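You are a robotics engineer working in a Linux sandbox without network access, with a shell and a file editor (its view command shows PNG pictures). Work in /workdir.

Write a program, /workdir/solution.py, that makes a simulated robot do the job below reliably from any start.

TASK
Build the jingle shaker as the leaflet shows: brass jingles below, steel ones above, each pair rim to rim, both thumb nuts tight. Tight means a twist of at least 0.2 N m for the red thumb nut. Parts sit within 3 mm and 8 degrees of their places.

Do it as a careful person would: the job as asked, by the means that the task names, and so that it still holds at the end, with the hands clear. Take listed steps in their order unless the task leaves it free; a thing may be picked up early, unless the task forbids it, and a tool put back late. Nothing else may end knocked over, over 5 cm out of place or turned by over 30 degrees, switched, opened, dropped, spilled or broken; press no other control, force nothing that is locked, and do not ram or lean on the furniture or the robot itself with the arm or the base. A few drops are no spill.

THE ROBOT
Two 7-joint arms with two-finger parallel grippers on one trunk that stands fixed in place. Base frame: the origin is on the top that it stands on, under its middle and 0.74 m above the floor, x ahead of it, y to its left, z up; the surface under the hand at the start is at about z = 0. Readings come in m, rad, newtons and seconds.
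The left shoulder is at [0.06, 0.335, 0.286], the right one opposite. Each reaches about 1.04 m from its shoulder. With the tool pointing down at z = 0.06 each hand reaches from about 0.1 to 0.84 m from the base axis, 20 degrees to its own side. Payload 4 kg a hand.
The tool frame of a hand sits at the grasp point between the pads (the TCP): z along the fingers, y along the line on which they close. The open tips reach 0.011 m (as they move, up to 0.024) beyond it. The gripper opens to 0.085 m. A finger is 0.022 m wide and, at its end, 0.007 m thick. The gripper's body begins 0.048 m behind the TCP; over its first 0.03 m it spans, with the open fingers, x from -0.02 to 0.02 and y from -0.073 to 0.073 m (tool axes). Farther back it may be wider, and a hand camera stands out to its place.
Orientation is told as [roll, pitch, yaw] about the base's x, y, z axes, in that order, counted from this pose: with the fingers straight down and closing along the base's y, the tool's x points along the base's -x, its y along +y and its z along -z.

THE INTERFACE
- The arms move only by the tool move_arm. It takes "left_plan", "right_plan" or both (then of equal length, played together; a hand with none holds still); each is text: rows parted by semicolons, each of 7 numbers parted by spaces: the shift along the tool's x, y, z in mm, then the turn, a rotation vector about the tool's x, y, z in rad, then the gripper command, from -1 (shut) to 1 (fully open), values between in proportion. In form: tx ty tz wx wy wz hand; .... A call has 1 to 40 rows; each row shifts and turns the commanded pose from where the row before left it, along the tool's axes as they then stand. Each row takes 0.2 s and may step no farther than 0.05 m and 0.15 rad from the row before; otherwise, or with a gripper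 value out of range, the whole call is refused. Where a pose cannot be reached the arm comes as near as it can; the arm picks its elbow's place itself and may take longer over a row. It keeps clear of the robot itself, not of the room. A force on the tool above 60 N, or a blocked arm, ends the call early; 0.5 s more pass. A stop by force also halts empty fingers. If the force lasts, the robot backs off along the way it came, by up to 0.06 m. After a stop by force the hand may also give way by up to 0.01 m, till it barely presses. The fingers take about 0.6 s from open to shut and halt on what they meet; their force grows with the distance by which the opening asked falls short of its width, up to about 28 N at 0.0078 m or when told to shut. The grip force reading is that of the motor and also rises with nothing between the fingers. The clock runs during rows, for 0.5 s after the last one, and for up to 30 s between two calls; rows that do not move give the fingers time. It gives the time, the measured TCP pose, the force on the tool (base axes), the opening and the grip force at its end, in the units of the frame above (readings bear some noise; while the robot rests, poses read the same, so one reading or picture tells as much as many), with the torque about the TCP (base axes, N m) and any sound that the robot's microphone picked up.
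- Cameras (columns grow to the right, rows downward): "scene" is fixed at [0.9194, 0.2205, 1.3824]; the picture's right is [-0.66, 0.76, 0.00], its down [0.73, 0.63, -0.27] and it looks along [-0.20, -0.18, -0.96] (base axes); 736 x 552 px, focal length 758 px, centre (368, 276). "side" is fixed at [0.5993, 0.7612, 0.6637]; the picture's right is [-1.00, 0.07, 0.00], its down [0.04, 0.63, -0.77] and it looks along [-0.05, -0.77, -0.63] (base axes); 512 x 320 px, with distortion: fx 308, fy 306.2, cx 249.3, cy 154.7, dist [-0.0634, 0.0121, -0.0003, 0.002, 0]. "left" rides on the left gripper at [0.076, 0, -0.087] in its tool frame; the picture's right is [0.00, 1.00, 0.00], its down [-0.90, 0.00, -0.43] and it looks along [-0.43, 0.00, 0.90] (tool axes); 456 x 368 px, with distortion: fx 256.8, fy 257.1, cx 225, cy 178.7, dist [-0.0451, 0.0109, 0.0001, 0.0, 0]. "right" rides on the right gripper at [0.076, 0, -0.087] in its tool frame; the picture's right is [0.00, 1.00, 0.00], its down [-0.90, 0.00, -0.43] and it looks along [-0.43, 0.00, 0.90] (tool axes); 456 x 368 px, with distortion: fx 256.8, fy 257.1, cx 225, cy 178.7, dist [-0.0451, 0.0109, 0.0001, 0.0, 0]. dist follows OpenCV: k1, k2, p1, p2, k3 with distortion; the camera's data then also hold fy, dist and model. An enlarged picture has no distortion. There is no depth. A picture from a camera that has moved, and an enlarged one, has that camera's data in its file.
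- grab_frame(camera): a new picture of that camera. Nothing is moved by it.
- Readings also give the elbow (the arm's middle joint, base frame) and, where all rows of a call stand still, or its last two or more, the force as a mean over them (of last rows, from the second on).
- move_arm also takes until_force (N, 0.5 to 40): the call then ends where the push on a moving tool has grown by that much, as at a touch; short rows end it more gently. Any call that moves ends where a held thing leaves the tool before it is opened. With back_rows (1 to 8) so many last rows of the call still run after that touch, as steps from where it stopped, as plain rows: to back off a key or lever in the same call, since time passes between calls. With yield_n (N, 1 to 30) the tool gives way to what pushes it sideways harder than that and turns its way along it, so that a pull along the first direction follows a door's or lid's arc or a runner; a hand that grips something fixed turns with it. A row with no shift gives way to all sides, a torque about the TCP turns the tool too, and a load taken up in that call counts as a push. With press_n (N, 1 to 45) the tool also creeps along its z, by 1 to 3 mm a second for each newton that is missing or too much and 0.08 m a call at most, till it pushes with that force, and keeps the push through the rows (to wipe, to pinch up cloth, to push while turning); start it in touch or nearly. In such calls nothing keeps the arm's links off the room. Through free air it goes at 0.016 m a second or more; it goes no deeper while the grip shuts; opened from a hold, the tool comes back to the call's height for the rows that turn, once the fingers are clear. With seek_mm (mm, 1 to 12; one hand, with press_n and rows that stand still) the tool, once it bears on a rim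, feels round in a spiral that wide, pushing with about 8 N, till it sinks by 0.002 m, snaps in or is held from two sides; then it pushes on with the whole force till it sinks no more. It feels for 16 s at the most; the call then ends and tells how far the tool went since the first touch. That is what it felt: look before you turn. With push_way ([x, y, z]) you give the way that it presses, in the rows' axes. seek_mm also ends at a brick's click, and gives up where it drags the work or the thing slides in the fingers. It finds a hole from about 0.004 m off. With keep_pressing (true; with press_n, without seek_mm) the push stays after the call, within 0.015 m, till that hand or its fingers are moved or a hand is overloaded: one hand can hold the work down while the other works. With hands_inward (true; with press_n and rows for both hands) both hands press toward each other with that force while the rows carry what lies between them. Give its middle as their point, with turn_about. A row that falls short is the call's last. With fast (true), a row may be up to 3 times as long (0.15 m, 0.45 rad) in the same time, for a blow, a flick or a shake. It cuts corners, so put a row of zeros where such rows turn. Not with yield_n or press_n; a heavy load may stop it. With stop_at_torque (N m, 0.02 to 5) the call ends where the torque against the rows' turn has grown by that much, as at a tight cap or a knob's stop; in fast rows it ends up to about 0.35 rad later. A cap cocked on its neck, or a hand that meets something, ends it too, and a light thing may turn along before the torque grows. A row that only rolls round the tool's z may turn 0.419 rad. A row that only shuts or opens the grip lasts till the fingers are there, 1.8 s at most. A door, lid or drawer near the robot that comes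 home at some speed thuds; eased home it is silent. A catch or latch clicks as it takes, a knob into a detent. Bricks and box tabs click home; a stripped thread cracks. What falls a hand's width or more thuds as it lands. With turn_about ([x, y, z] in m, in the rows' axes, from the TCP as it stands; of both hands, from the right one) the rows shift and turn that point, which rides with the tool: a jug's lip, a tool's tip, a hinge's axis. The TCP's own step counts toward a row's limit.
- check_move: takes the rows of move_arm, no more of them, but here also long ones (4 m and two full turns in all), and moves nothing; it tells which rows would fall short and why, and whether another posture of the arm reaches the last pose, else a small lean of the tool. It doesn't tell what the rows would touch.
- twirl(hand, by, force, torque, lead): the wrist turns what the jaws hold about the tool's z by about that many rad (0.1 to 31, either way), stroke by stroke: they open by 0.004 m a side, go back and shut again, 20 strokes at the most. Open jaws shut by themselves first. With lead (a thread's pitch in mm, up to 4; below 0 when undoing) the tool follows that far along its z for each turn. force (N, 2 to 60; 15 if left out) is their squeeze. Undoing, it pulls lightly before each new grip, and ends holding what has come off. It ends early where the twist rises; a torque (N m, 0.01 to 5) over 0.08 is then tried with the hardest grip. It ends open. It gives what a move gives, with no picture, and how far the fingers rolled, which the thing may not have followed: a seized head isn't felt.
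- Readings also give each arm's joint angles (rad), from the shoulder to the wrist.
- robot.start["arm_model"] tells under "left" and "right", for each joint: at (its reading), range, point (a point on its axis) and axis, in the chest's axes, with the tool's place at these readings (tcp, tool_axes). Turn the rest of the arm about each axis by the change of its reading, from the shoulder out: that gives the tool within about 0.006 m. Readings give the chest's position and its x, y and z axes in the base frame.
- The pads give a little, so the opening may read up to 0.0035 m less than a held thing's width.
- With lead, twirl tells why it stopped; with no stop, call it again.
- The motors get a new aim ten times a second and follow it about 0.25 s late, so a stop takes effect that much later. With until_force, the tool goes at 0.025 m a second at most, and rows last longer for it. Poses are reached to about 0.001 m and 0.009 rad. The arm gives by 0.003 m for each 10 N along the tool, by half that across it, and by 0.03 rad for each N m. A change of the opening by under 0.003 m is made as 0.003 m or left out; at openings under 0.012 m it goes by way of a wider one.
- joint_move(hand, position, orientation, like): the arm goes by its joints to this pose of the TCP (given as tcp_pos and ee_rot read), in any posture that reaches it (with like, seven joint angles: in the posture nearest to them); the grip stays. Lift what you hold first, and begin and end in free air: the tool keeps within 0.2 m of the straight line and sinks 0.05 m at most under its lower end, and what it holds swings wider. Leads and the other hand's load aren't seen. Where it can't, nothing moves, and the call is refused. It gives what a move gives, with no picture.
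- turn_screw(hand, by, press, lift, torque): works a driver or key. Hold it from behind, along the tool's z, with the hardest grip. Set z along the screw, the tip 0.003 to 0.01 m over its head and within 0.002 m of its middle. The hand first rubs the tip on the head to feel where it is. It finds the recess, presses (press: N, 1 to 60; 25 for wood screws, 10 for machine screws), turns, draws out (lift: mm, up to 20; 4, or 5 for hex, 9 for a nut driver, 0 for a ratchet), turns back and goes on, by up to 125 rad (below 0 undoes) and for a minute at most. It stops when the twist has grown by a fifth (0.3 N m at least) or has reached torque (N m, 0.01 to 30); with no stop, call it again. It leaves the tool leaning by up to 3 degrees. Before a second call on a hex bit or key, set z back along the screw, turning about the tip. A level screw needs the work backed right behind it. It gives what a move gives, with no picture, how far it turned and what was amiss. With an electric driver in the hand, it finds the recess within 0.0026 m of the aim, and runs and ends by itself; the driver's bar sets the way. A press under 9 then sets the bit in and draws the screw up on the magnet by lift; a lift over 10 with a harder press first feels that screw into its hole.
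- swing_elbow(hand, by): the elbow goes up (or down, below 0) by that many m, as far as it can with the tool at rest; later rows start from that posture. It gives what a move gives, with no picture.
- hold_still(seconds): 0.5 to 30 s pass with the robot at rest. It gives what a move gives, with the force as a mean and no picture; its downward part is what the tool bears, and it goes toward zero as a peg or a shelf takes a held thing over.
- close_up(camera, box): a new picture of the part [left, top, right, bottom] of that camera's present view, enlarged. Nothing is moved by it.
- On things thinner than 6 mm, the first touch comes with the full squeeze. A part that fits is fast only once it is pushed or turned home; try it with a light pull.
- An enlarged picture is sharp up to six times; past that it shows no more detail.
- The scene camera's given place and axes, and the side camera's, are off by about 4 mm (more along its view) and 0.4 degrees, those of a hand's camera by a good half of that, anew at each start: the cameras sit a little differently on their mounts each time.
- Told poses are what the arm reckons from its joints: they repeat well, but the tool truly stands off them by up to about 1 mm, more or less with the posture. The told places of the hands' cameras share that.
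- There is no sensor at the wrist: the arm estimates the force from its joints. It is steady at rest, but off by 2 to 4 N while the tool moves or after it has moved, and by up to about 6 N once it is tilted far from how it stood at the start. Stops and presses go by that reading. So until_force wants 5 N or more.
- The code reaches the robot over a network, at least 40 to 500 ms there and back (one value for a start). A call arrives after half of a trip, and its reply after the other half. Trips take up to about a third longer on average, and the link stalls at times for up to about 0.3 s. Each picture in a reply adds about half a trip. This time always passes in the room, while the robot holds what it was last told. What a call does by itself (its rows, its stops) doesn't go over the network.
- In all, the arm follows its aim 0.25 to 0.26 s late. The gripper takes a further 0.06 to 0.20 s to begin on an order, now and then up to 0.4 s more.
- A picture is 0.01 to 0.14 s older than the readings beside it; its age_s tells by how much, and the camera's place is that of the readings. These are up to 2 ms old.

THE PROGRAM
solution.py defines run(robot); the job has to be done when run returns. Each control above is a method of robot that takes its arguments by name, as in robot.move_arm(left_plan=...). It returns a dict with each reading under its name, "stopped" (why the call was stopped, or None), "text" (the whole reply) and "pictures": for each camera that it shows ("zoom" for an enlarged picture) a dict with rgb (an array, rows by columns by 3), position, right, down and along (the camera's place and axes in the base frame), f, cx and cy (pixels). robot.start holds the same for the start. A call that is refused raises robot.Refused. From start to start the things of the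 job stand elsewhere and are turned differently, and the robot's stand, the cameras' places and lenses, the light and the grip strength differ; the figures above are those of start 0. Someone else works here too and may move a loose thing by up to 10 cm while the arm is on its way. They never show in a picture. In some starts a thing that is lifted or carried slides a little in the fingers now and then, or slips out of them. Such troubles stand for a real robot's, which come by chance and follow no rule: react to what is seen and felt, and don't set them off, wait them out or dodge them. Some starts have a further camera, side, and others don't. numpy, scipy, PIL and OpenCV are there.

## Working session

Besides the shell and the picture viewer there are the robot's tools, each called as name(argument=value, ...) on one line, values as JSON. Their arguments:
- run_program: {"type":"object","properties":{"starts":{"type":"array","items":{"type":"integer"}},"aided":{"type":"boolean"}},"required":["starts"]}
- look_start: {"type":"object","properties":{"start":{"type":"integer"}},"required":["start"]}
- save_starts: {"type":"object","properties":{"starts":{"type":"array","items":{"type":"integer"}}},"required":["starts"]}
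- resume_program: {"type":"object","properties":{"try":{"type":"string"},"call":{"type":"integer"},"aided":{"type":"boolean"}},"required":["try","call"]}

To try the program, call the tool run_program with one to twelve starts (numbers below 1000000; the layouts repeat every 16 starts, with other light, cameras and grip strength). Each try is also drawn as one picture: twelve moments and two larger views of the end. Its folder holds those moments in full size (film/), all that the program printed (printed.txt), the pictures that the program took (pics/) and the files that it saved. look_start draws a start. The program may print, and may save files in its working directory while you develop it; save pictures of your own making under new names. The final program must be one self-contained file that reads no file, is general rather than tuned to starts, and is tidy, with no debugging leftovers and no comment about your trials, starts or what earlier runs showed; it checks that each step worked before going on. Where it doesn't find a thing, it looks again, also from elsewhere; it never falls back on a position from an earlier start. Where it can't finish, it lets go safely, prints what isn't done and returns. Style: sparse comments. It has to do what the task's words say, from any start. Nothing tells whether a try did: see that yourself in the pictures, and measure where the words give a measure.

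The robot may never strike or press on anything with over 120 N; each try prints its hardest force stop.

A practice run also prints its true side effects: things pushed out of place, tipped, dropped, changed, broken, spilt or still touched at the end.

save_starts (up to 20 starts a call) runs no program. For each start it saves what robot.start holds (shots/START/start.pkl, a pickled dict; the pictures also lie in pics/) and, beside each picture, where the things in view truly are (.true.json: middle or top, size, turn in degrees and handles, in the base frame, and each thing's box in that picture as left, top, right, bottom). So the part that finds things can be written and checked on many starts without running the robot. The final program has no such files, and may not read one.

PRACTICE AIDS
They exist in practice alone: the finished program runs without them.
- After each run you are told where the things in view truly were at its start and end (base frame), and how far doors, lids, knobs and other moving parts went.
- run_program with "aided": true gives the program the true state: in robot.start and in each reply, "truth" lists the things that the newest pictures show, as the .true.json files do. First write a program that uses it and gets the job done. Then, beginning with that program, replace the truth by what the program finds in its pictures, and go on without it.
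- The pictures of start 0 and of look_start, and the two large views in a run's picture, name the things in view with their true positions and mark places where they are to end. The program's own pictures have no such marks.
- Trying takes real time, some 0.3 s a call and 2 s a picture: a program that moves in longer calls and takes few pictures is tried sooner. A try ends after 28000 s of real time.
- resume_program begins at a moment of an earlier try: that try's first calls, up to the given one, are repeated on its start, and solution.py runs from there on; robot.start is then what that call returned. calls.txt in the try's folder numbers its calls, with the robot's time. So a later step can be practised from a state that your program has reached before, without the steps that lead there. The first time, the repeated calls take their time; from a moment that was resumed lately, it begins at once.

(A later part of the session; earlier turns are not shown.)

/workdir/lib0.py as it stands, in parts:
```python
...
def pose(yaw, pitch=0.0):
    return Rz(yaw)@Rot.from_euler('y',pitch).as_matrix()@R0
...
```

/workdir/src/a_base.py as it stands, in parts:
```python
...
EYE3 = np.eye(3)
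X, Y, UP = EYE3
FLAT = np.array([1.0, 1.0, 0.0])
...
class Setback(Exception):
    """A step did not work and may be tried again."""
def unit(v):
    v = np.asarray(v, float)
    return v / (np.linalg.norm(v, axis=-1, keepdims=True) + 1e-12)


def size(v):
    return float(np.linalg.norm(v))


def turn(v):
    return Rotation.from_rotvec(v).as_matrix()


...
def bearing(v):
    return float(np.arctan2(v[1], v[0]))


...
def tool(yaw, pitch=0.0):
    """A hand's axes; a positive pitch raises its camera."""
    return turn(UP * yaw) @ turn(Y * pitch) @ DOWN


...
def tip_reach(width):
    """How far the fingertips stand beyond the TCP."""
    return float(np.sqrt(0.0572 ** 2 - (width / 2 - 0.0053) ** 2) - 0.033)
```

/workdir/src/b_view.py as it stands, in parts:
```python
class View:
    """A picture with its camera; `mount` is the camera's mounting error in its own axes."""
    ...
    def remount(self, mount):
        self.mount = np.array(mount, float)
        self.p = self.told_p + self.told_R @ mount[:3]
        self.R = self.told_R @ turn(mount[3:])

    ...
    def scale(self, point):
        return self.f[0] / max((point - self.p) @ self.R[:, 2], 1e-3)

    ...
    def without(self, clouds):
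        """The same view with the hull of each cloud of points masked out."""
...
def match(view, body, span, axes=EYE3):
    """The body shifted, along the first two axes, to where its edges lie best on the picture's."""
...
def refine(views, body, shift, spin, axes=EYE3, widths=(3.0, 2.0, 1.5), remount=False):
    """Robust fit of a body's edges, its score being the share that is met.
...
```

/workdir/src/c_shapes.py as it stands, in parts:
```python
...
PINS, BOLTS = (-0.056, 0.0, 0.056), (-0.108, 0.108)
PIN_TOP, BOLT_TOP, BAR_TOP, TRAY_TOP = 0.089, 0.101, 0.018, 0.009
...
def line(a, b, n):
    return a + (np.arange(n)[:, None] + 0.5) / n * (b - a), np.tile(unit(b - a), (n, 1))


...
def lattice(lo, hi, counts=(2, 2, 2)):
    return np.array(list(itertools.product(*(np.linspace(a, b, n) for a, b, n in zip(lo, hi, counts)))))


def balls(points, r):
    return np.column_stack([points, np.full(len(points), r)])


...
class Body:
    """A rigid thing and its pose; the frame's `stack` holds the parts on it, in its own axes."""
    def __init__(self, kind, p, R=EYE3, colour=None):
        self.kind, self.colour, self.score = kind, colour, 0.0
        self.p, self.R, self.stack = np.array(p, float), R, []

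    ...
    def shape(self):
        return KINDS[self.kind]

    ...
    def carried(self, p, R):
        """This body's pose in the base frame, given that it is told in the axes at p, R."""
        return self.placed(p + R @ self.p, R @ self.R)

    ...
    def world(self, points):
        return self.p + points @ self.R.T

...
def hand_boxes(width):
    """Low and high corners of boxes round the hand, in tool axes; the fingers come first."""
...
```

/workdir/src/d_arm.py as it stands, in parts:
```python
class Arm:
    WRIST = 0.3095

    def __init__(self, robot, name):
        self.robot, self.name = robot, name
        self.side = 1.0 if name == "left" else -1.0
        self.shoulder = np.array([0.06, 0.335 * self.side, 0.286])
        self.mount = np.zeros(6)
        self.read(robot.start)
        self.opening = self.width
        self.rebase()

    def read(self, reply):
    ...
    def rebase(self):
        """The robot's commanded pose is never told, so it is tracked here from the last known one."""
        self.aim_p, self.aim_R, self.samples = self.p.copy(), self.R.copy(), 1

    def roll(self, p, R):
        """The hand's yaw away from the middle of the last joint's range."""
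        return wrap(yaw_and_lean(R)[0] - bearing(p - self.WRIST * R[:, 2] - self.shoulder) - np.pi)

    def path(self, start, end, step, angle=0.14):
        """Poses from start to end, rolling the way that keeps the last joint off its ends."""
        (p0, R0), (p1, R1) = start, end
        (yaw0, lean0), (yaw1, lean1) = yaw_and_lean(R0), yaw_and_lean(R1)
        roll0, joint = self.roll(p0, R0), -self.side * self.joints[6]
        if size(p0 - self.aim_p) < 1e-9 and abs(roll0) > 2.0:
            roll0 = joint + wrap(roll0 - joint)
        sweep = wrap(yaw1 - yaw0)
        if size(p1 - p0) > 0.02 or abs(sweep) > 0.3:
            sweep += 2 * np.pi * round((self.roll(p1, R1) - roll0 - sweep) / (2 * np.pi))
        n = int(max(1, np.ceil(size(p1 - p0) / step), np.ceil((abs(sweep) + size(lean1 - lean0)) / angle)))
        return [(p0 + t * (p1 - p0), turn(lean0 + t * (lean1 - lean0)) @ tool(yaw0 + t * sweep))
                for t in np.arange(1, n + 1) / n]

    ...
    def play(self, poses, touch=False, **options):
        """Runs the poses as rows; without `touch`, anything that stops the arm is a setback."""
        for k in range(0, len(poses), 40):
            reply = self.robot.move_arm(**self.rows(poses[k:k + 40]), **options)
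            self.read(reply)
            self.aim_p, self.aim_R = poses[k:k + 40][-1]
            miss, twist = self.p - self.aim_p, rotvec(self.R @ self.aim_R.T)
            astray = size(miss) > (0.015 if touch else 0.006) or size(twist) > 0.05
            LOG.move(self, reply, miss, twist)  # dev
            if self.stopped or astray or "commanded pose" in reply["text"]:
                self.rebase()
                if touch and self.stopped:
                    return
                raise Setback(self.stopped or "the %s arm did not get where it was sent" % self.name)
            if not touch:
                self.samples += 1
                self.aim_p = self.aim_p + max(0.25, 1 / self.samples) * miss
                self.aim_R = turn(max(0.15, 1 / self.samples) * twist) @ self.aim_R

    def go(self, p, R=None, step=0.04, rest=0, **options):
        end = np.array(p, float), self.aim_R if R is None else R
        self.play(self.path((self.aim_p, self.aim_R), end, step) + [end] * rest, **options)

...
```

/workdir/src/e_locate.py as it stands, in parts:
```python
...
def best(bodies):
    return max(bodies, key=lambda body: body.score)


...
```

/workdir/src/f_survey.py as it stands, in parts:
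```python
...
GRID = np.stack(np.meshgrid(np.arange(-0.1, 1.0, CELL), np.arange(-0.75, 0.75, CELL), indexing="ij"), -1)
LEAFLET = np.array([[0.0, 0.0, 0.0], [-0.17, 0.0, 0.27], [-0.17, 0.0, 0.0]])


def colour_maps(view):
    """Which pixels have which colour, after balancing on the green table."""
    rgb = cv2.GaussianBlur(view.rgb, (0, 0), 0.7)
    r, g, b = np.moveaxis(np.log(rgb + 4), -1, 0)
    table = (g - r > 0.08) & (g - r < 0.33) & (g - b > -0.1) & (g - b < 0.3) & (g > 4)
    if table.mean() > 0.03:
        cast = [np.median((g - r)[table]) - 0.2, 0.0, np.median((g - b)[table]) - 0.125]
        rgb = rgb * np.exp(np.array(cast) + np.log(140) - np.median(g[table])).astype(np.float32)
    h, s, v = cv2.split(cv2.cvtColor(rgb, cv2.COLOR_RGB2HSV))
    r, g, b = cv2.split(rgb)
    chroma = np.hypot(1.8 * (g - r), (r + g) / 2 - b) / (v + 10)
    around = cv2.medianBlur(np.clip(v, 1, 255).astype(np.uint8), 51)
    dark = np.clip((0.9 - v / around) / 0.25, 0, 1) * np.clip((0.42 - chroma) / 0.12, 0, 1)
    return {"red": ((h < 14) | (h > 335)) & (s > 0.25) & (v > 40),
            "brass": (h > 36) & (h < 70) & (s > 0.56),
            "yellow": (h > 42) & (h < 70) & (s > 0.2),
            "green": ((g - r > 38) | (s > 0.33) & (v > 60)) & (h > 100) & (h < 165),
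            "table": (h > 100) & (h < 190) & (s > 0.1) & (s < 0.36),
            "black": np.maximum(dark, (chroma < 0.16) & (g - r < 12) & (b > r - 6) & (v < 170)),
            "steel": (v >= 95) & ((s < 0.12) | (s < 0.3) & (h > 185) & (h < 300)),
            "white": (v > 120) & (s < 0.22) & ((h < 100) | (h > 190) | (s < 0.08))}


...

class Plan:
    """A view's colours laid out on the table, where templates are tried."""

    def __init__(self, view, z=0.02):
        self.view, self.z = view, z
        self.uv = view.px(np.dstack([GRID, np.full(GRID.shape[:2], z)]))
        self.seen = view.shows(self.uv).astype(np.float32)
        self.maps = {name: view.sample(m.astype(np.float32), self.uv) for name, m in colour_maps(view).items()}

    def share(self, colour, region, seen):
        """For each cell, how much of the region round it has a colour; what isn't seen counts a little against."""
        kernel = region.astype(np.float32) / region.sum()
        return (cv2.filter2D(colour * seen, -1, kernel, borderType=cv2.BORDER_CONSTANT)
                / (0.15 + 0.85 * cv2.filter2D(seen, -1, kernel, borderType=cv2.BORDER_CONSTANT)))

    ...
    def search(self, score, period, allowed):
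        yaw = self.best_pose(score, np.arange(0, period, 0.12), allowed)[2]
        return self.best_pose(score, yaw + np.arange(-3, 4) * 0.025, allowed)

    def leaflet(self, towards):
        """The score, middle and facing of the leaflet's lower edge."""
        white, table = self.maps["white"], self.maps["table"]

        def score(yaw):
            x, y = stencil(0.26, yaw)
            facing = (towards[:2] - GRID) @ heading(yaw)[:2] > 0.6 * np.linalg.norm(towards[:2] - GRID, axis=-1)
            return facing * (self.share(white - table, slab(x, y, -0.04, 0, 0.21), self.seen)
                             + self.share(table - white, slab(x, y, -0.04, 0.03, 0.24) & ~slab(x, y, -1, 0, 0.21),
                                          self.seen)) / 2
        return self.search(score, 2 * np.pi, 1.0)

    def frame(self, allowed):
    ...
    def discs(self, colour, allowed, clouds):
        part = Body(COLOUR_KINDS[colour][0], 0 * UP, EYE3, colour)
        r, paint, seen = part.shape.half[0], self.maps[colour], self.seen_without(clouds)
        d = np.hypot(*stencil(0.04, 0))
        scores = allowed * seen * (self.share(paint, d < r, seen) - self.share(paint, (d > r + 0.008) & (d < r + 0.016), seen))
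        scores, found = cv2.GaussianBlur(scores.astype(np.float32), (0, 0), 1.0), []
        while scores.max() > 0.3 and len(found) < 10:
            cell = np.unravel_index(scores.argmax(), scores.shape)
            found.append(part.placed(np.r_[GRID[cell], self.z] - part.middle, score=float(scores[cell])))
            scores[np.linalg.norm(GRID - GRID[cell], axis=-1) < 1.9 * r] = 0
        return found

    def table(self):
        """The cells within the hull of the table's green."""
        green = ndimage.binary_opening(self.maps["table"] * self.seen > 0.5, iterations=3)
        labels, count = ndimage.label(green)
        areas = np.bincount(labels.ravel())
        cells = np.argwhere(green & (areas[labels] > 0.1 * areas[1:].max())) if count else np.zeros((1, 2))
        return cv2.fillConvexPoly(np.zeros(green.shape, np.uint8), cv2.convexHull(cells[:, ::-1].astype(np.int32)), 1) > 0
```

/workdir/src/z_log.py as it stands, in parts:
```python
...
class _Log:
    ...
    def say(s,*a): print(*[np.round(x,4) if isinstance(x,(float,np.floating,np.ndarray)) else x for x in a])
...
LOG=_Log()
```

```bash
cd /workdir && python - <<'EOF'
s=open('src/f_survey.py').read()
s=s.replace('(0.42 - chroma) / 0.12','(0.38 - chroma) / 0.12')
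s=s.replace('''        scores = allowed * seen * (self.share(paint, d < r, seen) - self.share(paint, (d > r + 0.008) & (d < r + 0.016), seen))
''','''        inner = self.share(paint * seen, d < r, np.ones_like(seen))
        scores = allowed * (inner - self.share(paint, (d > r + 0.008) & (d < r + 0.016), seen))
''')
s=s.replace('d < r + 0.016','d < r + 0.016').replace('< 1.9 * r] = 0','< r + 0.01] = 0')
s=s.replace('''LEAFLET = np.array([[0.0, 0.0, 0.0], [-0.17, 0.0, 0.27], [-0.17, 0.0, 0.0]])
''','''LEAFLET = np.array([[-0.17 * t, y, z] for t in np.linspace(0, 1, 12) for y in np.linspace(-0.21, 0.21, 16)
                    for z in (0.27 * t, 0.0)])
''')
s=s.replace('class Plan:','class Chart:')
s=s.replace('''        return self.search(score, 2 * np.pi, 1.0)
''','''        value, p, yaw = self.search(score, 2 * np.pi, 1.0)
        return value, p * FLAT + LEAFLET @ turn(UP * yaw).T
''').replace("The score, middle and facing of the leaflet's lower edge.","The score of the leaflet's lower edge, and points on the card and its foot.")
open('src/f_survey.py','w').write(s)

s=open('src/d_arm.py').read()
old=s[s.index('    def roll(self'):s.index('    def path(self')]
new='''    def posture(self, p, R):
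        """For poses with the elbow upright: the wrist's distance, the elbow, and the last three joints' turn."""
        reach = p - self.WRIST * R[..., 2] - self.shoulder
        d = np.linalg.norm(reach, axis=-1, keepdims=True)
        hinge = unit(np.cross(UP, reach))
        along = (self.UPPER ** 2 - self.FORE ** 2 + d * d) / (2 * d)
        elbow = (along * reach + np.sqrt(np.maximum(self.UPPER ** 2 - along ** 2, 0)) * np.cross(reach, hinge)) / d
        forearm = unit(reach - elbow)
        axis = np.cross(forearm, R[..., 2])
        twist = np.arctan2(dot(forearm, np.cross(hinge, axis)), dot(hinge, axis))
        bend = np.arccos(np.clip(dot(forearm, R[..., 2]), -1, 1))
        roll = np.arctan2(dot(R[..., 2], np.cross(axis, R[..., 1])), -dot(axis, R[..., 1]))
        return d[..., 0], self.shoulder + elbow, twist, bend, roll

    def roll(self, p, R):
        return float(self.posture(p, R)[4])

    def strain(self, p, R):
        """How awkward poses are for the arm."""
        d, _, twist, bend, roll = self.posture(p, R)
        return (over(d, 0.67, 0.03) + over(d, 0.715, 0.003) + over(-d, -0.36, 0.06) + over(-d, -0.27, 0.005)
                + over(np.abs(roll), 1.2, 0.6) + over(np.abs(roll), 2.1, 0.1) + over(np.abs(twist), 1.3, 0.25)
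                + over(bend, 1.85, 0.05) + over(-bend, -0.4, 0.1))

    def spheres(self, p=None, R=None):
        """Spheres round the arm as it stands, or as it would stand at a pose."""
        p, R, elbow = (self.p, self.R, self.elbow) if p is None else (p, R, self.posture(p, R)[1])
        joints = [self.shoulder * FLAT, self.shoulder, elbow, p - self.WRIST * R[:, 2], p - 0.03 * R[:, 2]]
        links = np.vstack([line(a, b, 10)[0] for a, b in zip(joints, joints[1:])])
        camera = p + np.array([[0.08, 0, -0.105], [0.05, 0, -0.165]]) @ R.T
        return np.vstack([balls(links, 0.055), balls(camera, 0.045)])

    def outline(self):
        """Clouds of points whose hulls cover the arm, for the picture of another camera."""
        cube = lattice(-np.ones(3), np.ones(3))
        return self.fingers(0.008, None) + [ball[:3] + 0.9 * ball[3] * cube for ball in self.spheres()[:36]]

    def fingers(self, margin=0.0004, boxes=9):
        return [self.p + lattice(lo - margin, hi + margin, (3, 3, 3)) @ self.R.T
                for lo, hi in hand_boxes(self.width)[:boxes]]

    def photo(self, point=None, radius=0.0):
        """A picture from the hand, enlarged to a radius round a point if one is given."""
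        if point is None or self.lens is None:
            reply = self.robot.grab_frame(camera=self.name)
            view = View(reply["pictures"][self.name], self.mount)
            self.lens = view, self.p.copy(), self.R.copy()
        if point is not None:
            lens, p, R = self.lens
            lens.remount(self.mount)
            there, full = p + R @ ((point - self.p) @ self.R), np.array([lens.w, lens.h])
            half = full / 2 * np.clip(2 * radius * lens.scale(there) / lens.h, 1 / 6, 1)
            middle = np.clip(lens.px(there), half, full - half)
            box = [int(round(v)) for v in np.r_[middle - half, middle + half]]
            view = View(self.robot.close_up(camera=self.name, box=box)["pictures"]["zoom"], self.mount)
        LOG.view(self, view)  # dev
        return view.without(self.fingers())

'''
s=s.replace(old,new)
s=s.replace("    WRIST = 0.3095\n","    UPPER, FORE, WRIST = 0.4208, 0.3143, 0.3095\n")
s=s.replace("self.mount = np.zeros(6)\n","self.mount, self.lens, self.held = np.zeros(6), None, None\n")
s=s.replace('''if self.stopped or astray or "commanded pose" in reply["text"]:''','''if self.stopped or astray or "commanded pose" in reply["text"] or "out of reach" in reply["text"]:''')
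open('src/d_arm.py','w').write(s)

s=open('src/a_base.py').read()
s=s.replace('''def turn(v):''','''def dot(a, b):
    return (a * b).sum(-1)


def over(value, limit, scale):
    """A penalty that grows as a value passes its limit."""
    return (np.maximum(value - limit, 0) / scale) ** 2


def turn(v):''')
open('src/a_base.py','w').write(s)
EOF
cat > src/g_plan.py <<'EOF'
SAFE = 0.117
HOPELESS = 40.0
CAMERA = np.array([0.075, 0.0, -0.087])


def crowding(p, R, boxes, obstacles, margin=0.004):
    """A penalty for hand poses that come within a margin of obstacle spheres."""
    lo, hi = p.min(0) - 0.42, p.max(0) + 0.42
    obstacles = obstacles[((obstacles[:, :3] > lo) & (obstacles[:, :3] < hi)).all(1)].astype(np.float32)
    local = (obstacles[None, :, :3] - p[:, None].astype(np.float32)) @ R.astype(np.float32)
    gap = np.full(local.shape[:2], 1.0, np.float32)
    for lo, hi in boxes.astype(np.float32):
        out = np.abs(local - (lo + hi) / 2) - (hi - lo) / 2
        x, y, z = np.moveaxis(out, -1, 0)
        outside = np.sqrt(np.maximum(x, 0) ** 2 + np.maximum(y, 0) ** 2 + np.maximum(z, 0) ** 2)
        gap = np.minimum(gap, outside + np.minimum(np.maximum(np.maximum(x, y), z), 0))
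    return 4 * over(obstacles[:, 3] - gap, -margin, margin).max(1, initial=0.0)


def lowest(R, boxes):
    """How far the lowest corner of the boxes lies under the TCP."""
    return -(np.vstack([lattice(lo, hi) for lo, hi in boxes]) @ R[..., 2, :].T).min(0)


def envelope(width, held=None):
    if held is None:
        return hand_boxes(width)
    hull = held.hull()
    return np.vstack([hand_boxes(width), [[hull.min(0), hull.max(0)]]])


def grip_width(part):
    return 2 * part.shape.half[1]


def holding(part, pitch, offset=0.0):
    """The part in tool axes when it is gripped with the hand pitched against it."""
    R, pad = tool(0.0, pitch).T, min(part.shape.grip, 0.006)
    depth = part.shape.grip - pad + (0.004 if part.kind == "spacer" and abs(pitch) > 0.4 else 0.0)
    return part.placed((tip_reach(grip_width(part)) - pad) * UP + R @ [offset, 0.0, depth], R)


def alike(part):
    """Poses in which a part would look and lie the same."""
    if part.kind == "rail":
        return [part, part.placed(R=part.R @ turn(np.pi * UP))]
    ends = [part]
    if part.kind == "spacer" and part.tilt > 1.0:
        ends.append(part.placed(part.world(-0.026 * UP), part.R @ turn(np.pi * X)))
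    poses = []
    for end in ends:
        axis = end.R[:, 2]
        y = unit(np.cross(UP, axis)) if end.tilt > 0.1 else unit(np.cross(axis, end.R[:, 0]))
        R = np.column_stack([np.cross(y, axis), y, axis])
        poses += [end.placed(R=R @ turn(UP * a)) for a in np.arange(24) * np.pi / 12]
    return poses


def hand_pose(part, hold):
    R = part.R @ hold.R.T
    return part.p - R @ hold.p, R


def floor_under(part):
    return TRAY_TOP if part.hull()[:, 2].min() > 0.0055 else 0.0


def rank(arm, poses, hold, opening, obstacles, floor, rise):
    """Cost, hand pose and part pose for each of the part's poses, cheapest first."""
    p, R = (np.array(each) for each in zip(*(hand_pose(pose, hold) for pose in poses)))
    boxes = hand_boxes(opening)
    lift = np.maximum(floor + 0.0015 + lowest(R, hand_boxes(grip_width(hold))[:8]) - p[:, 2], 0)
    p = p + lift[:, None] * UP
    above = p + UP * np.maximum(SAFE + lowest(R, envelope(opening, hold)) - p[:, 2], 0.02)[:, None]
    cost = (np.maximum(arm.strain(p, R), arm.strain(above, R)) + crowding(p + rise * UP, R, boxes, obstacles)
            + over(lift, 0, 0.0025) + over(lowest(R, boxes[8:]) - p[:, 2], -0.02, 0.003)
            + over(np.abs(R[:, 2, 1]), 0.05, 0.3) + 0.1 * np.abs(arm.posture(p, R)[4]))
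    return [(cost[k], p[k], R[k], poses[k]) for k in np.argsort(cost)]


def vantage(arm, target, distance, obstacles, roll=None):
    """A pose from which the hand's camera sees a target, a little aslant."""
    poses, cost = [], []
    for yaw, pitch, aside in itertools.product(np.arange(16) * np.pi / 8, (0.0, 0.15, 0.4, -0.2), (0.0, 0.3)):
        R = tool(yaw, pitch)
        p = target - R @ (CAMERA + distance * np.array([-np.sin(0.445 - aside), 0.0, np.cos(0.445 - aside)]))
        poses.append((np.r_[p[:2], max(p[2], SAFE + 0.03)], R))
        cost.append(2 * abs(pitch) + aside + over(-abs(0.445 - aside - pitch), -0.25, 0.1))
    p, R = (np.array(each) for each in zip(*poses))
    rolls = arm.posture(p, R)[4]
    cost = np.array(cost) + arm.strain(p, R) + crowding(p, R, envelope(arm.opening, arm.held), obstacles, 0.02)
    cost += 0.3 * np.abs(rolls) if roll is None else 4 * (rolls - roll) ** 2
    return float(cost.min()), *poses[cost.argmin()]
EOF
cat > src/h_job.py <<'EOF'
LAYERS = [("brass", "cup", PINS, 0.0234), ("brass", "dome", PINS, 0.024), ("black", "spacer", BOLTS, 0.044),
          ("yellow", "rail", (0.0,), 0.054), ("steel", "cup", PINS, 0.0594), ("steel", "dome", PINS, 0.06),
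          ("black", "spacer", BOLTS, 0.08), ("green", "rail", (0.0,), 0.09), ("red", "nut", BOLTS, 0.1118)]
SEATS = [Body(kind, s * X + z * UP, EYE3, colour) for colour, kind, posts, z in LAYERS for s in posts]
NUT_HOME, TORQUE = 0.105, 0.4


class Bench:
    """What is known of the table, and how to look at it and move over it."""

    def __init__(self, robot):
        self.robot = robot
        self.arms = [Arm(robot, "left"), Arm(robot, "right")]
        self.frame, self.stack, self.loose = None, [], []
        self.leaflet, self.rests = np.zeros((0, 3)), np.zeros((0, 4))
        self.table = np.zeros(GRID.shape[:2], bool)
        self.bare = self.table.copy()
        self.scene_mount = np.zeros(6)

    def other(self, arm):
        return self.arms[arm is self.arms[0]]

    def obstacles(self, arm, but=None, neighbour=True):
        things = [balls(self.leaflet, 0.02), balls(line(0 * UP, 0.7 * UP, 12)[0], 0.06), self.rests]
        things += [balls(line(each.shoulder * FLAT, each.shoulder, 8)[0], 0.055) for each in self.arms]
        things += [part.spheres() + [0, 0, 0, 0.003] for part in self.loose if part is not but and part.score > 0.55]
        things += [self.frame.spheres()] if self.frame else []
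        things += [self.other(arm).spheres() + [0, 0, 0, 0.02]] if neighbour else []
        return np.vstack(things)

    def travel(self, arm, p, R, but=None):
        """Up to a safe height, across, and down to a pose; higher where something is in the way."""
        boxes, obstacles = envelope(arm.width, arm.held), self.obstacles(arm, but)
        start, routes = (arm.aim_p, arm.aim_R), []
        for lift in (0.0, 0.05, 0.1, 0.15, 0.2, 0.25):
            ends = []
            for q, S in (start, (p, R)):
                heights = np.linspace(max(q[2], SAFE + lowest(S, boxes)), max(q[2], SAFE + lowest(S, boxes) + lift), 9)
                ends.append(max(((np.r_[q[:2], z], S) for z in heights),
                                key=lambda pose: pose[0][2] - 10 * max(arm.posture(*pose)[0] - 0.71, 0)))
            way = arm.path(*ends, 0.03 if arm.held else 0.045)
            q, S = (np.array(each) for each in zip(*way))
            cost = 4 * lift + (0.1 * arm.strain(q, S) + crowding(q, S, boxes, obstacles, 0.008)).max()
            routes.append((cost, ends, way))
            if cost < 4 * lift + 0.3:
                break
        cost, ends, way = min(routes, key=lambda route: route[0])
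        LOG.say("  travel", arm.name, p, "cost %.1f" % cost, len(routes))  # dev
        rise = arm.path(start, ends[0], 0.02) if size(ends[0][0] - start[0]) > 0.001 else []
        arm.play(rise + way + arm.path(ends[1], (p, R), 0.025))

    def park(self, arm, aside=False):
        p = np.array([0.2, 0.6 * arm.side, 0.4] if aside else [0.33, 0.39 * arm.side, 0.36])
        if size(arm.p - p) > 0.02:
            self.travel(arm, p, tool(bearing(p - arm.shoulder) + np.pi))

    def wake(self):
        """Brings both arms from wherever they start to their resting posture."""
        for arm in self.arms:
            arm.opening = 0.06
            arm.go(np.r_[arm.p[:2], max(arm.p[2], 0.36)])
        for arm in self.arms:
            if abs(arm.joints[2]) > 1.2:
                like = [-0.2, -0.1, 0.0, 1.8, 0.0, 1.5, 0.2]
                try:
                    arm.read(self.robot.joint_move(hand=arm.name, position=[0.33, 0.39 * arm.side, 0.38],
                                                   orientation=[0.0, 0.0, 3.1], like=like))
                    arm.rebase()
                except self.robot.Refused as refusal:
                    LOG.say("joint_move refused", refusal)  # dev
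                    pass
            self.park(arm)

    def scene_view(self):
        view = View(self.robot.grab_frame(camera="scene")["pictures"]["scene"], self.scene_mount)
        LOG.view(None, view)  # dev
        return view.without([cloud for arm in self.arms for cloud in arm.outline()])

    def sweep(self):
        """Pictures from the hands, high over the table."""
        views = []
        for arm in self.arms:
            for x, y, pitch in ((0.33, 0.39, 0.15), (0.5, 0.3, 0.45), (0.5, 0.05, 0.3), (0.3, 0.12, 0.2)):
                p = np.array([x, y * arm.side, 0.34])
                self.travel(arm, p, tool(bearing(p - arm.shoulder) + np.pi, pitch))
                held = [arm.held.carried(arm.p, arm.R).hull(0.003)] if arm.held else []
                views.append(arm.photo().without(held + self.other(arm).outline()))
            self.park(arm)
        return views

    def survey(self, thorough=False):
        """Finds roughly where everything is, from the scene camera and if need be from the hands."""
        for arm in self.arms:
            self.park(arm)
        charts = [Chart(view) for view in [self.scene_view()] + (self.sweep() if thorough else [])]
        for chart in charts:
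            self.table |= ndimage.binary_dilation(chart.table(), iterations=4)
        self.bare = charts[0].maps["table"] * charts[0].seen > 0.5
        frame = next((f for f in (chart.frame(self.table) for chart in charts) if f.score > 0.72), None)
        leaflet = frame and next((card for score, card in (chart.leaflet(frame.p) for chart in charts) if score > 0.6), None)
        LOG.say("survey", thorough, frame and (frame.score, frame.p, bearing(frame.R[:, 0])), leaflet is not None)  # dev
        if not thorough and (frame is None or leaflet is None and not len(self.leaflet)):
            return self.survey(True)
        if frame is None:
            raise Setback("the frame is not to be seen")
        if leaflet is not None:
            self.leaflet = leaflet
        if not self.frame or size(frame.world(0.2 * X) - self.frame.world(0.2 * X)) + size(frame.p - self.frame.p) > 0.025:
            frame.stack, self.frame = self.stack, frame
        self.list_parts(charts)

    def list_parts(self, charts):
        found, mast = [], lattice([-0.07, -0.07, 0.0], [0.07, 0.07, 0.7])
        handle = self.frame.world(lattice([0.12, -0.017, 0.0], [0.22, 0.017, BAR_TOP]))
        placed = [seat.carried(self.frame.p, self.frame.R) for seat in self.stack]
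        likes = {"brass": ("yellow",), "black": ("steel", "yellow", "green")}
        for colour in ("yellow", "green", "brass", "steel", "black", "red"):
            if sum(seat.colour == colour for seat in self.stack) == sum(seat.colour == colour for seat in SEATS):
                continue
            clouds = [mast] + [part.hull(0.003) for part in placed + found if part.colour in (colour, *likes.get(colour, ()))]
            clouds += [self.leaflet] + ([handle] if colour == "red" else [self.frame.hull()] if colour == "black" else [])
            for chart in charts:
                find = chart.rails if COLOUR_KINDS[colour] == ("rail",) else chart.discs
                for part in find(colour, self.table, clouds):
                    twin = [old for old in found if old.colour == colour and size(old.middle - part.middle) < 0.018]
                    found += [] if twin else [part]
        for k, part in enumerate(found):
            for old in self.loose:
                if old.checked and old.colour == part.colour and size((old.middle - part.middle) * FLAT) < 0.008:
                    found[k] = old
        self.loose = found
        if not len(self.rests):
            rests = [part.world(lattice([-0.09, -0.03, -0.01], [0.09, 0.03, -0.01], (2, 9, 1)))
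                     for part in found if part.kind == "rail"]
            self.rests = balls(np.vstack(rests + [np.zeros((0, 3))]) * FLAT + 0.012 * UP, 0.009)
        LOG.say("loose", *["%s %.2f (%.3f %.3f);" % (b.colour, b.score, *b.middle[:2]) for b in found])  # dev

    def look(self, arm, target, distance, roll=None):
        self.park(self.other(arm))
        cost, p, R = vantage(arm, target, distance, self.obstacles(arm), roll)
        if cost > 3 * HOPELESS:
            raise Setback("there is no place to look from")
        self.travel(arm, p, R)
        arm.go(p, R, rest=1)

    def sight_frame(self, view):
        """The frame in a wide view, near where it was thought to be."""
        frame = refine([view], self.frame, **ON_TABLE, widths=(4.0, 3.0, 2.0, 1.5))
        if frame.score < 0.6:
            turned = (self.frame.placed(R=turn(UP * a) @ self.frame.R) for a in np.arange(-8, 9) * 0.012)
            frame = best([frame, refine([view], best(match(view, body, 0.025) for body in turned), **ON_TABLE)])
        LOG.fit("sight_frame", frame, view, self.frame)  # dev
        if frame.score < 0.45:
            raise Setback("the frame is not where it was")
        return frame

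    def calibrate(self, arm):
        """Fits the camera's mounting and the frame's pose to views from three sides."""
        wide, close = [], []
        for roll in (-1.4, 0.0, 1.4):
            self.look(arm, self.frame.world(0.05 * UP), 0.26, roll)
            wide.append(arm.photo(self.frame.world(0.05 * UP), 0.15))
            self.frame = self.sight_frame(wide[-1])
            close += [arm.photo(self.frame.world(s * X + 0.095 * UP), 0.025) for s in BOLTS]
        frame = refine(wide, self.frame, **ON_TABLE, widths=(14.0, 9.0, 5.0, 3.0, 2.0), remount=True)
        for view in close:
            view.remount(wide[0].mount)
        frame = refine(wide + close, frame, **ON_TABLE, widths=(6.0, 4.0, 3.0, 2.0, 1.5), remount=True)
        worst = min(refine([view], frame, 1e-6, 1e-6, widths=(1.5,)).score for view in wide)
        LOG.say("calibrate", arm.name, wide[0].mount * 1000, frame.p, bearing(frame.R[:, 0]), frame.score, worst)  # dev
        if worst < 0.45:
            raise Setback("the views of the frame do not agree")
        arm.mount, self.frame = wide[0].mount, frame

    def align_scene(self):
        for arm in self.arms:
            self.park(arm)
        view = self.scene_view()
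        fit = refine([view], self.frame, 1e-6, 1e-6, widths=(9.0, 6.0, 4.0, 2.0), remount=True)
        LOG.say("scene mount", view.mount * 1000, fit.score)  # dev
        if fit.score > 0.35:
            self.scene_mount = view.mount
        self.list_parts([Chart(view)])
EOF
python - <<'EOF'
s=open('/workdir/src/c_shapes.py').read()
s=s.replace("self.kind, self.colour, self.score = kind, colour, 0.0\n","self.kind, self.colour, self.score, self.checked = kind, colour, 0.0, False\n")
open('/workdir/src/c_shapes.py','w').write(s)
EOF
```

```text
(no output)
```

```bash
cd /workdir && sed -n '/^def run/,$p' solution.py
```

```text
def run(robot):
    L=Arm(robot,'left'); A=Arm(robot,'right')
    L.go([0.33,0.4,0.36],tool(np.pi))
    try: L.go([0.8,0.5,0.4])
    except Setback as e: print(e)
    d=robot.move_arm(left_plan='40 0 -20 0 0 0 1;40 0 -20 0 0 0 1'); print(d['text'][-500:], d.keys()); L.read(d); L.rebase()
    L.go([0.33,0.4,0.36],tool(np.pi))
    J=np.array([0.4628,-0.2748,0.0195]); T=np.array([0.5,-0.14,0]); R=tool(np.pi+0.9)
    dz=tip_reach(0.044)
    A.opening=0.056; A.go(J+UP*0.08,R); A.settle(J+UP*(dz-0.004),R); A.jaws(0)
    A.go(A.p+UP*0.03,step=0.005); A.go(T+UP*0.06); A.settle(T+UP*(dz+0.001),R); A.jaws(0.05); A.go(A.p+UP*0.02)
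    for pitch,h,ws in ((0,-0.002,[0.0435]),(0,-0.004,[0.0435]),(0,-0.003,[0.044,0.041]),(0.2,-0.002,[0.0435]),(0.2,-0.005,[0.0435]),(0.5,-0.003,[0.0435]),(0.5,-0.006,[0.042]),(-0.4,-0.004,[0.043])):
        print('try',pitch,h,ws)
        R=tool(np.pi+0.9,pitch); A.opening=0.056
        s=np.sign(-R[2,0]) if pitch else 0
        P=T-R[:,2]*tip_reach(0.045)-s*0.0105*R[:,0]
        A.go(P+UP*0.02,R,rest=1); A.jaws(0.0475); A.settle(P+UP*0.003,R)
        A.go(P+UP*h,R,step=0.002,rest=2,touch=True)
        for w in ws: A.jaws(w)
        zoom(A,T,2.5,'grip %g %g'%(pitch,h))
        A.go(P+UP*0.015,R,step=0.003,rest=1,touch=True); zoom(A,T,2.5,'lift')
        if A.squeeze>3:
            print('HELD'); A.go(P+UP*0.001,R,step=0.005,touch=True); A.jaws(0.056)
```

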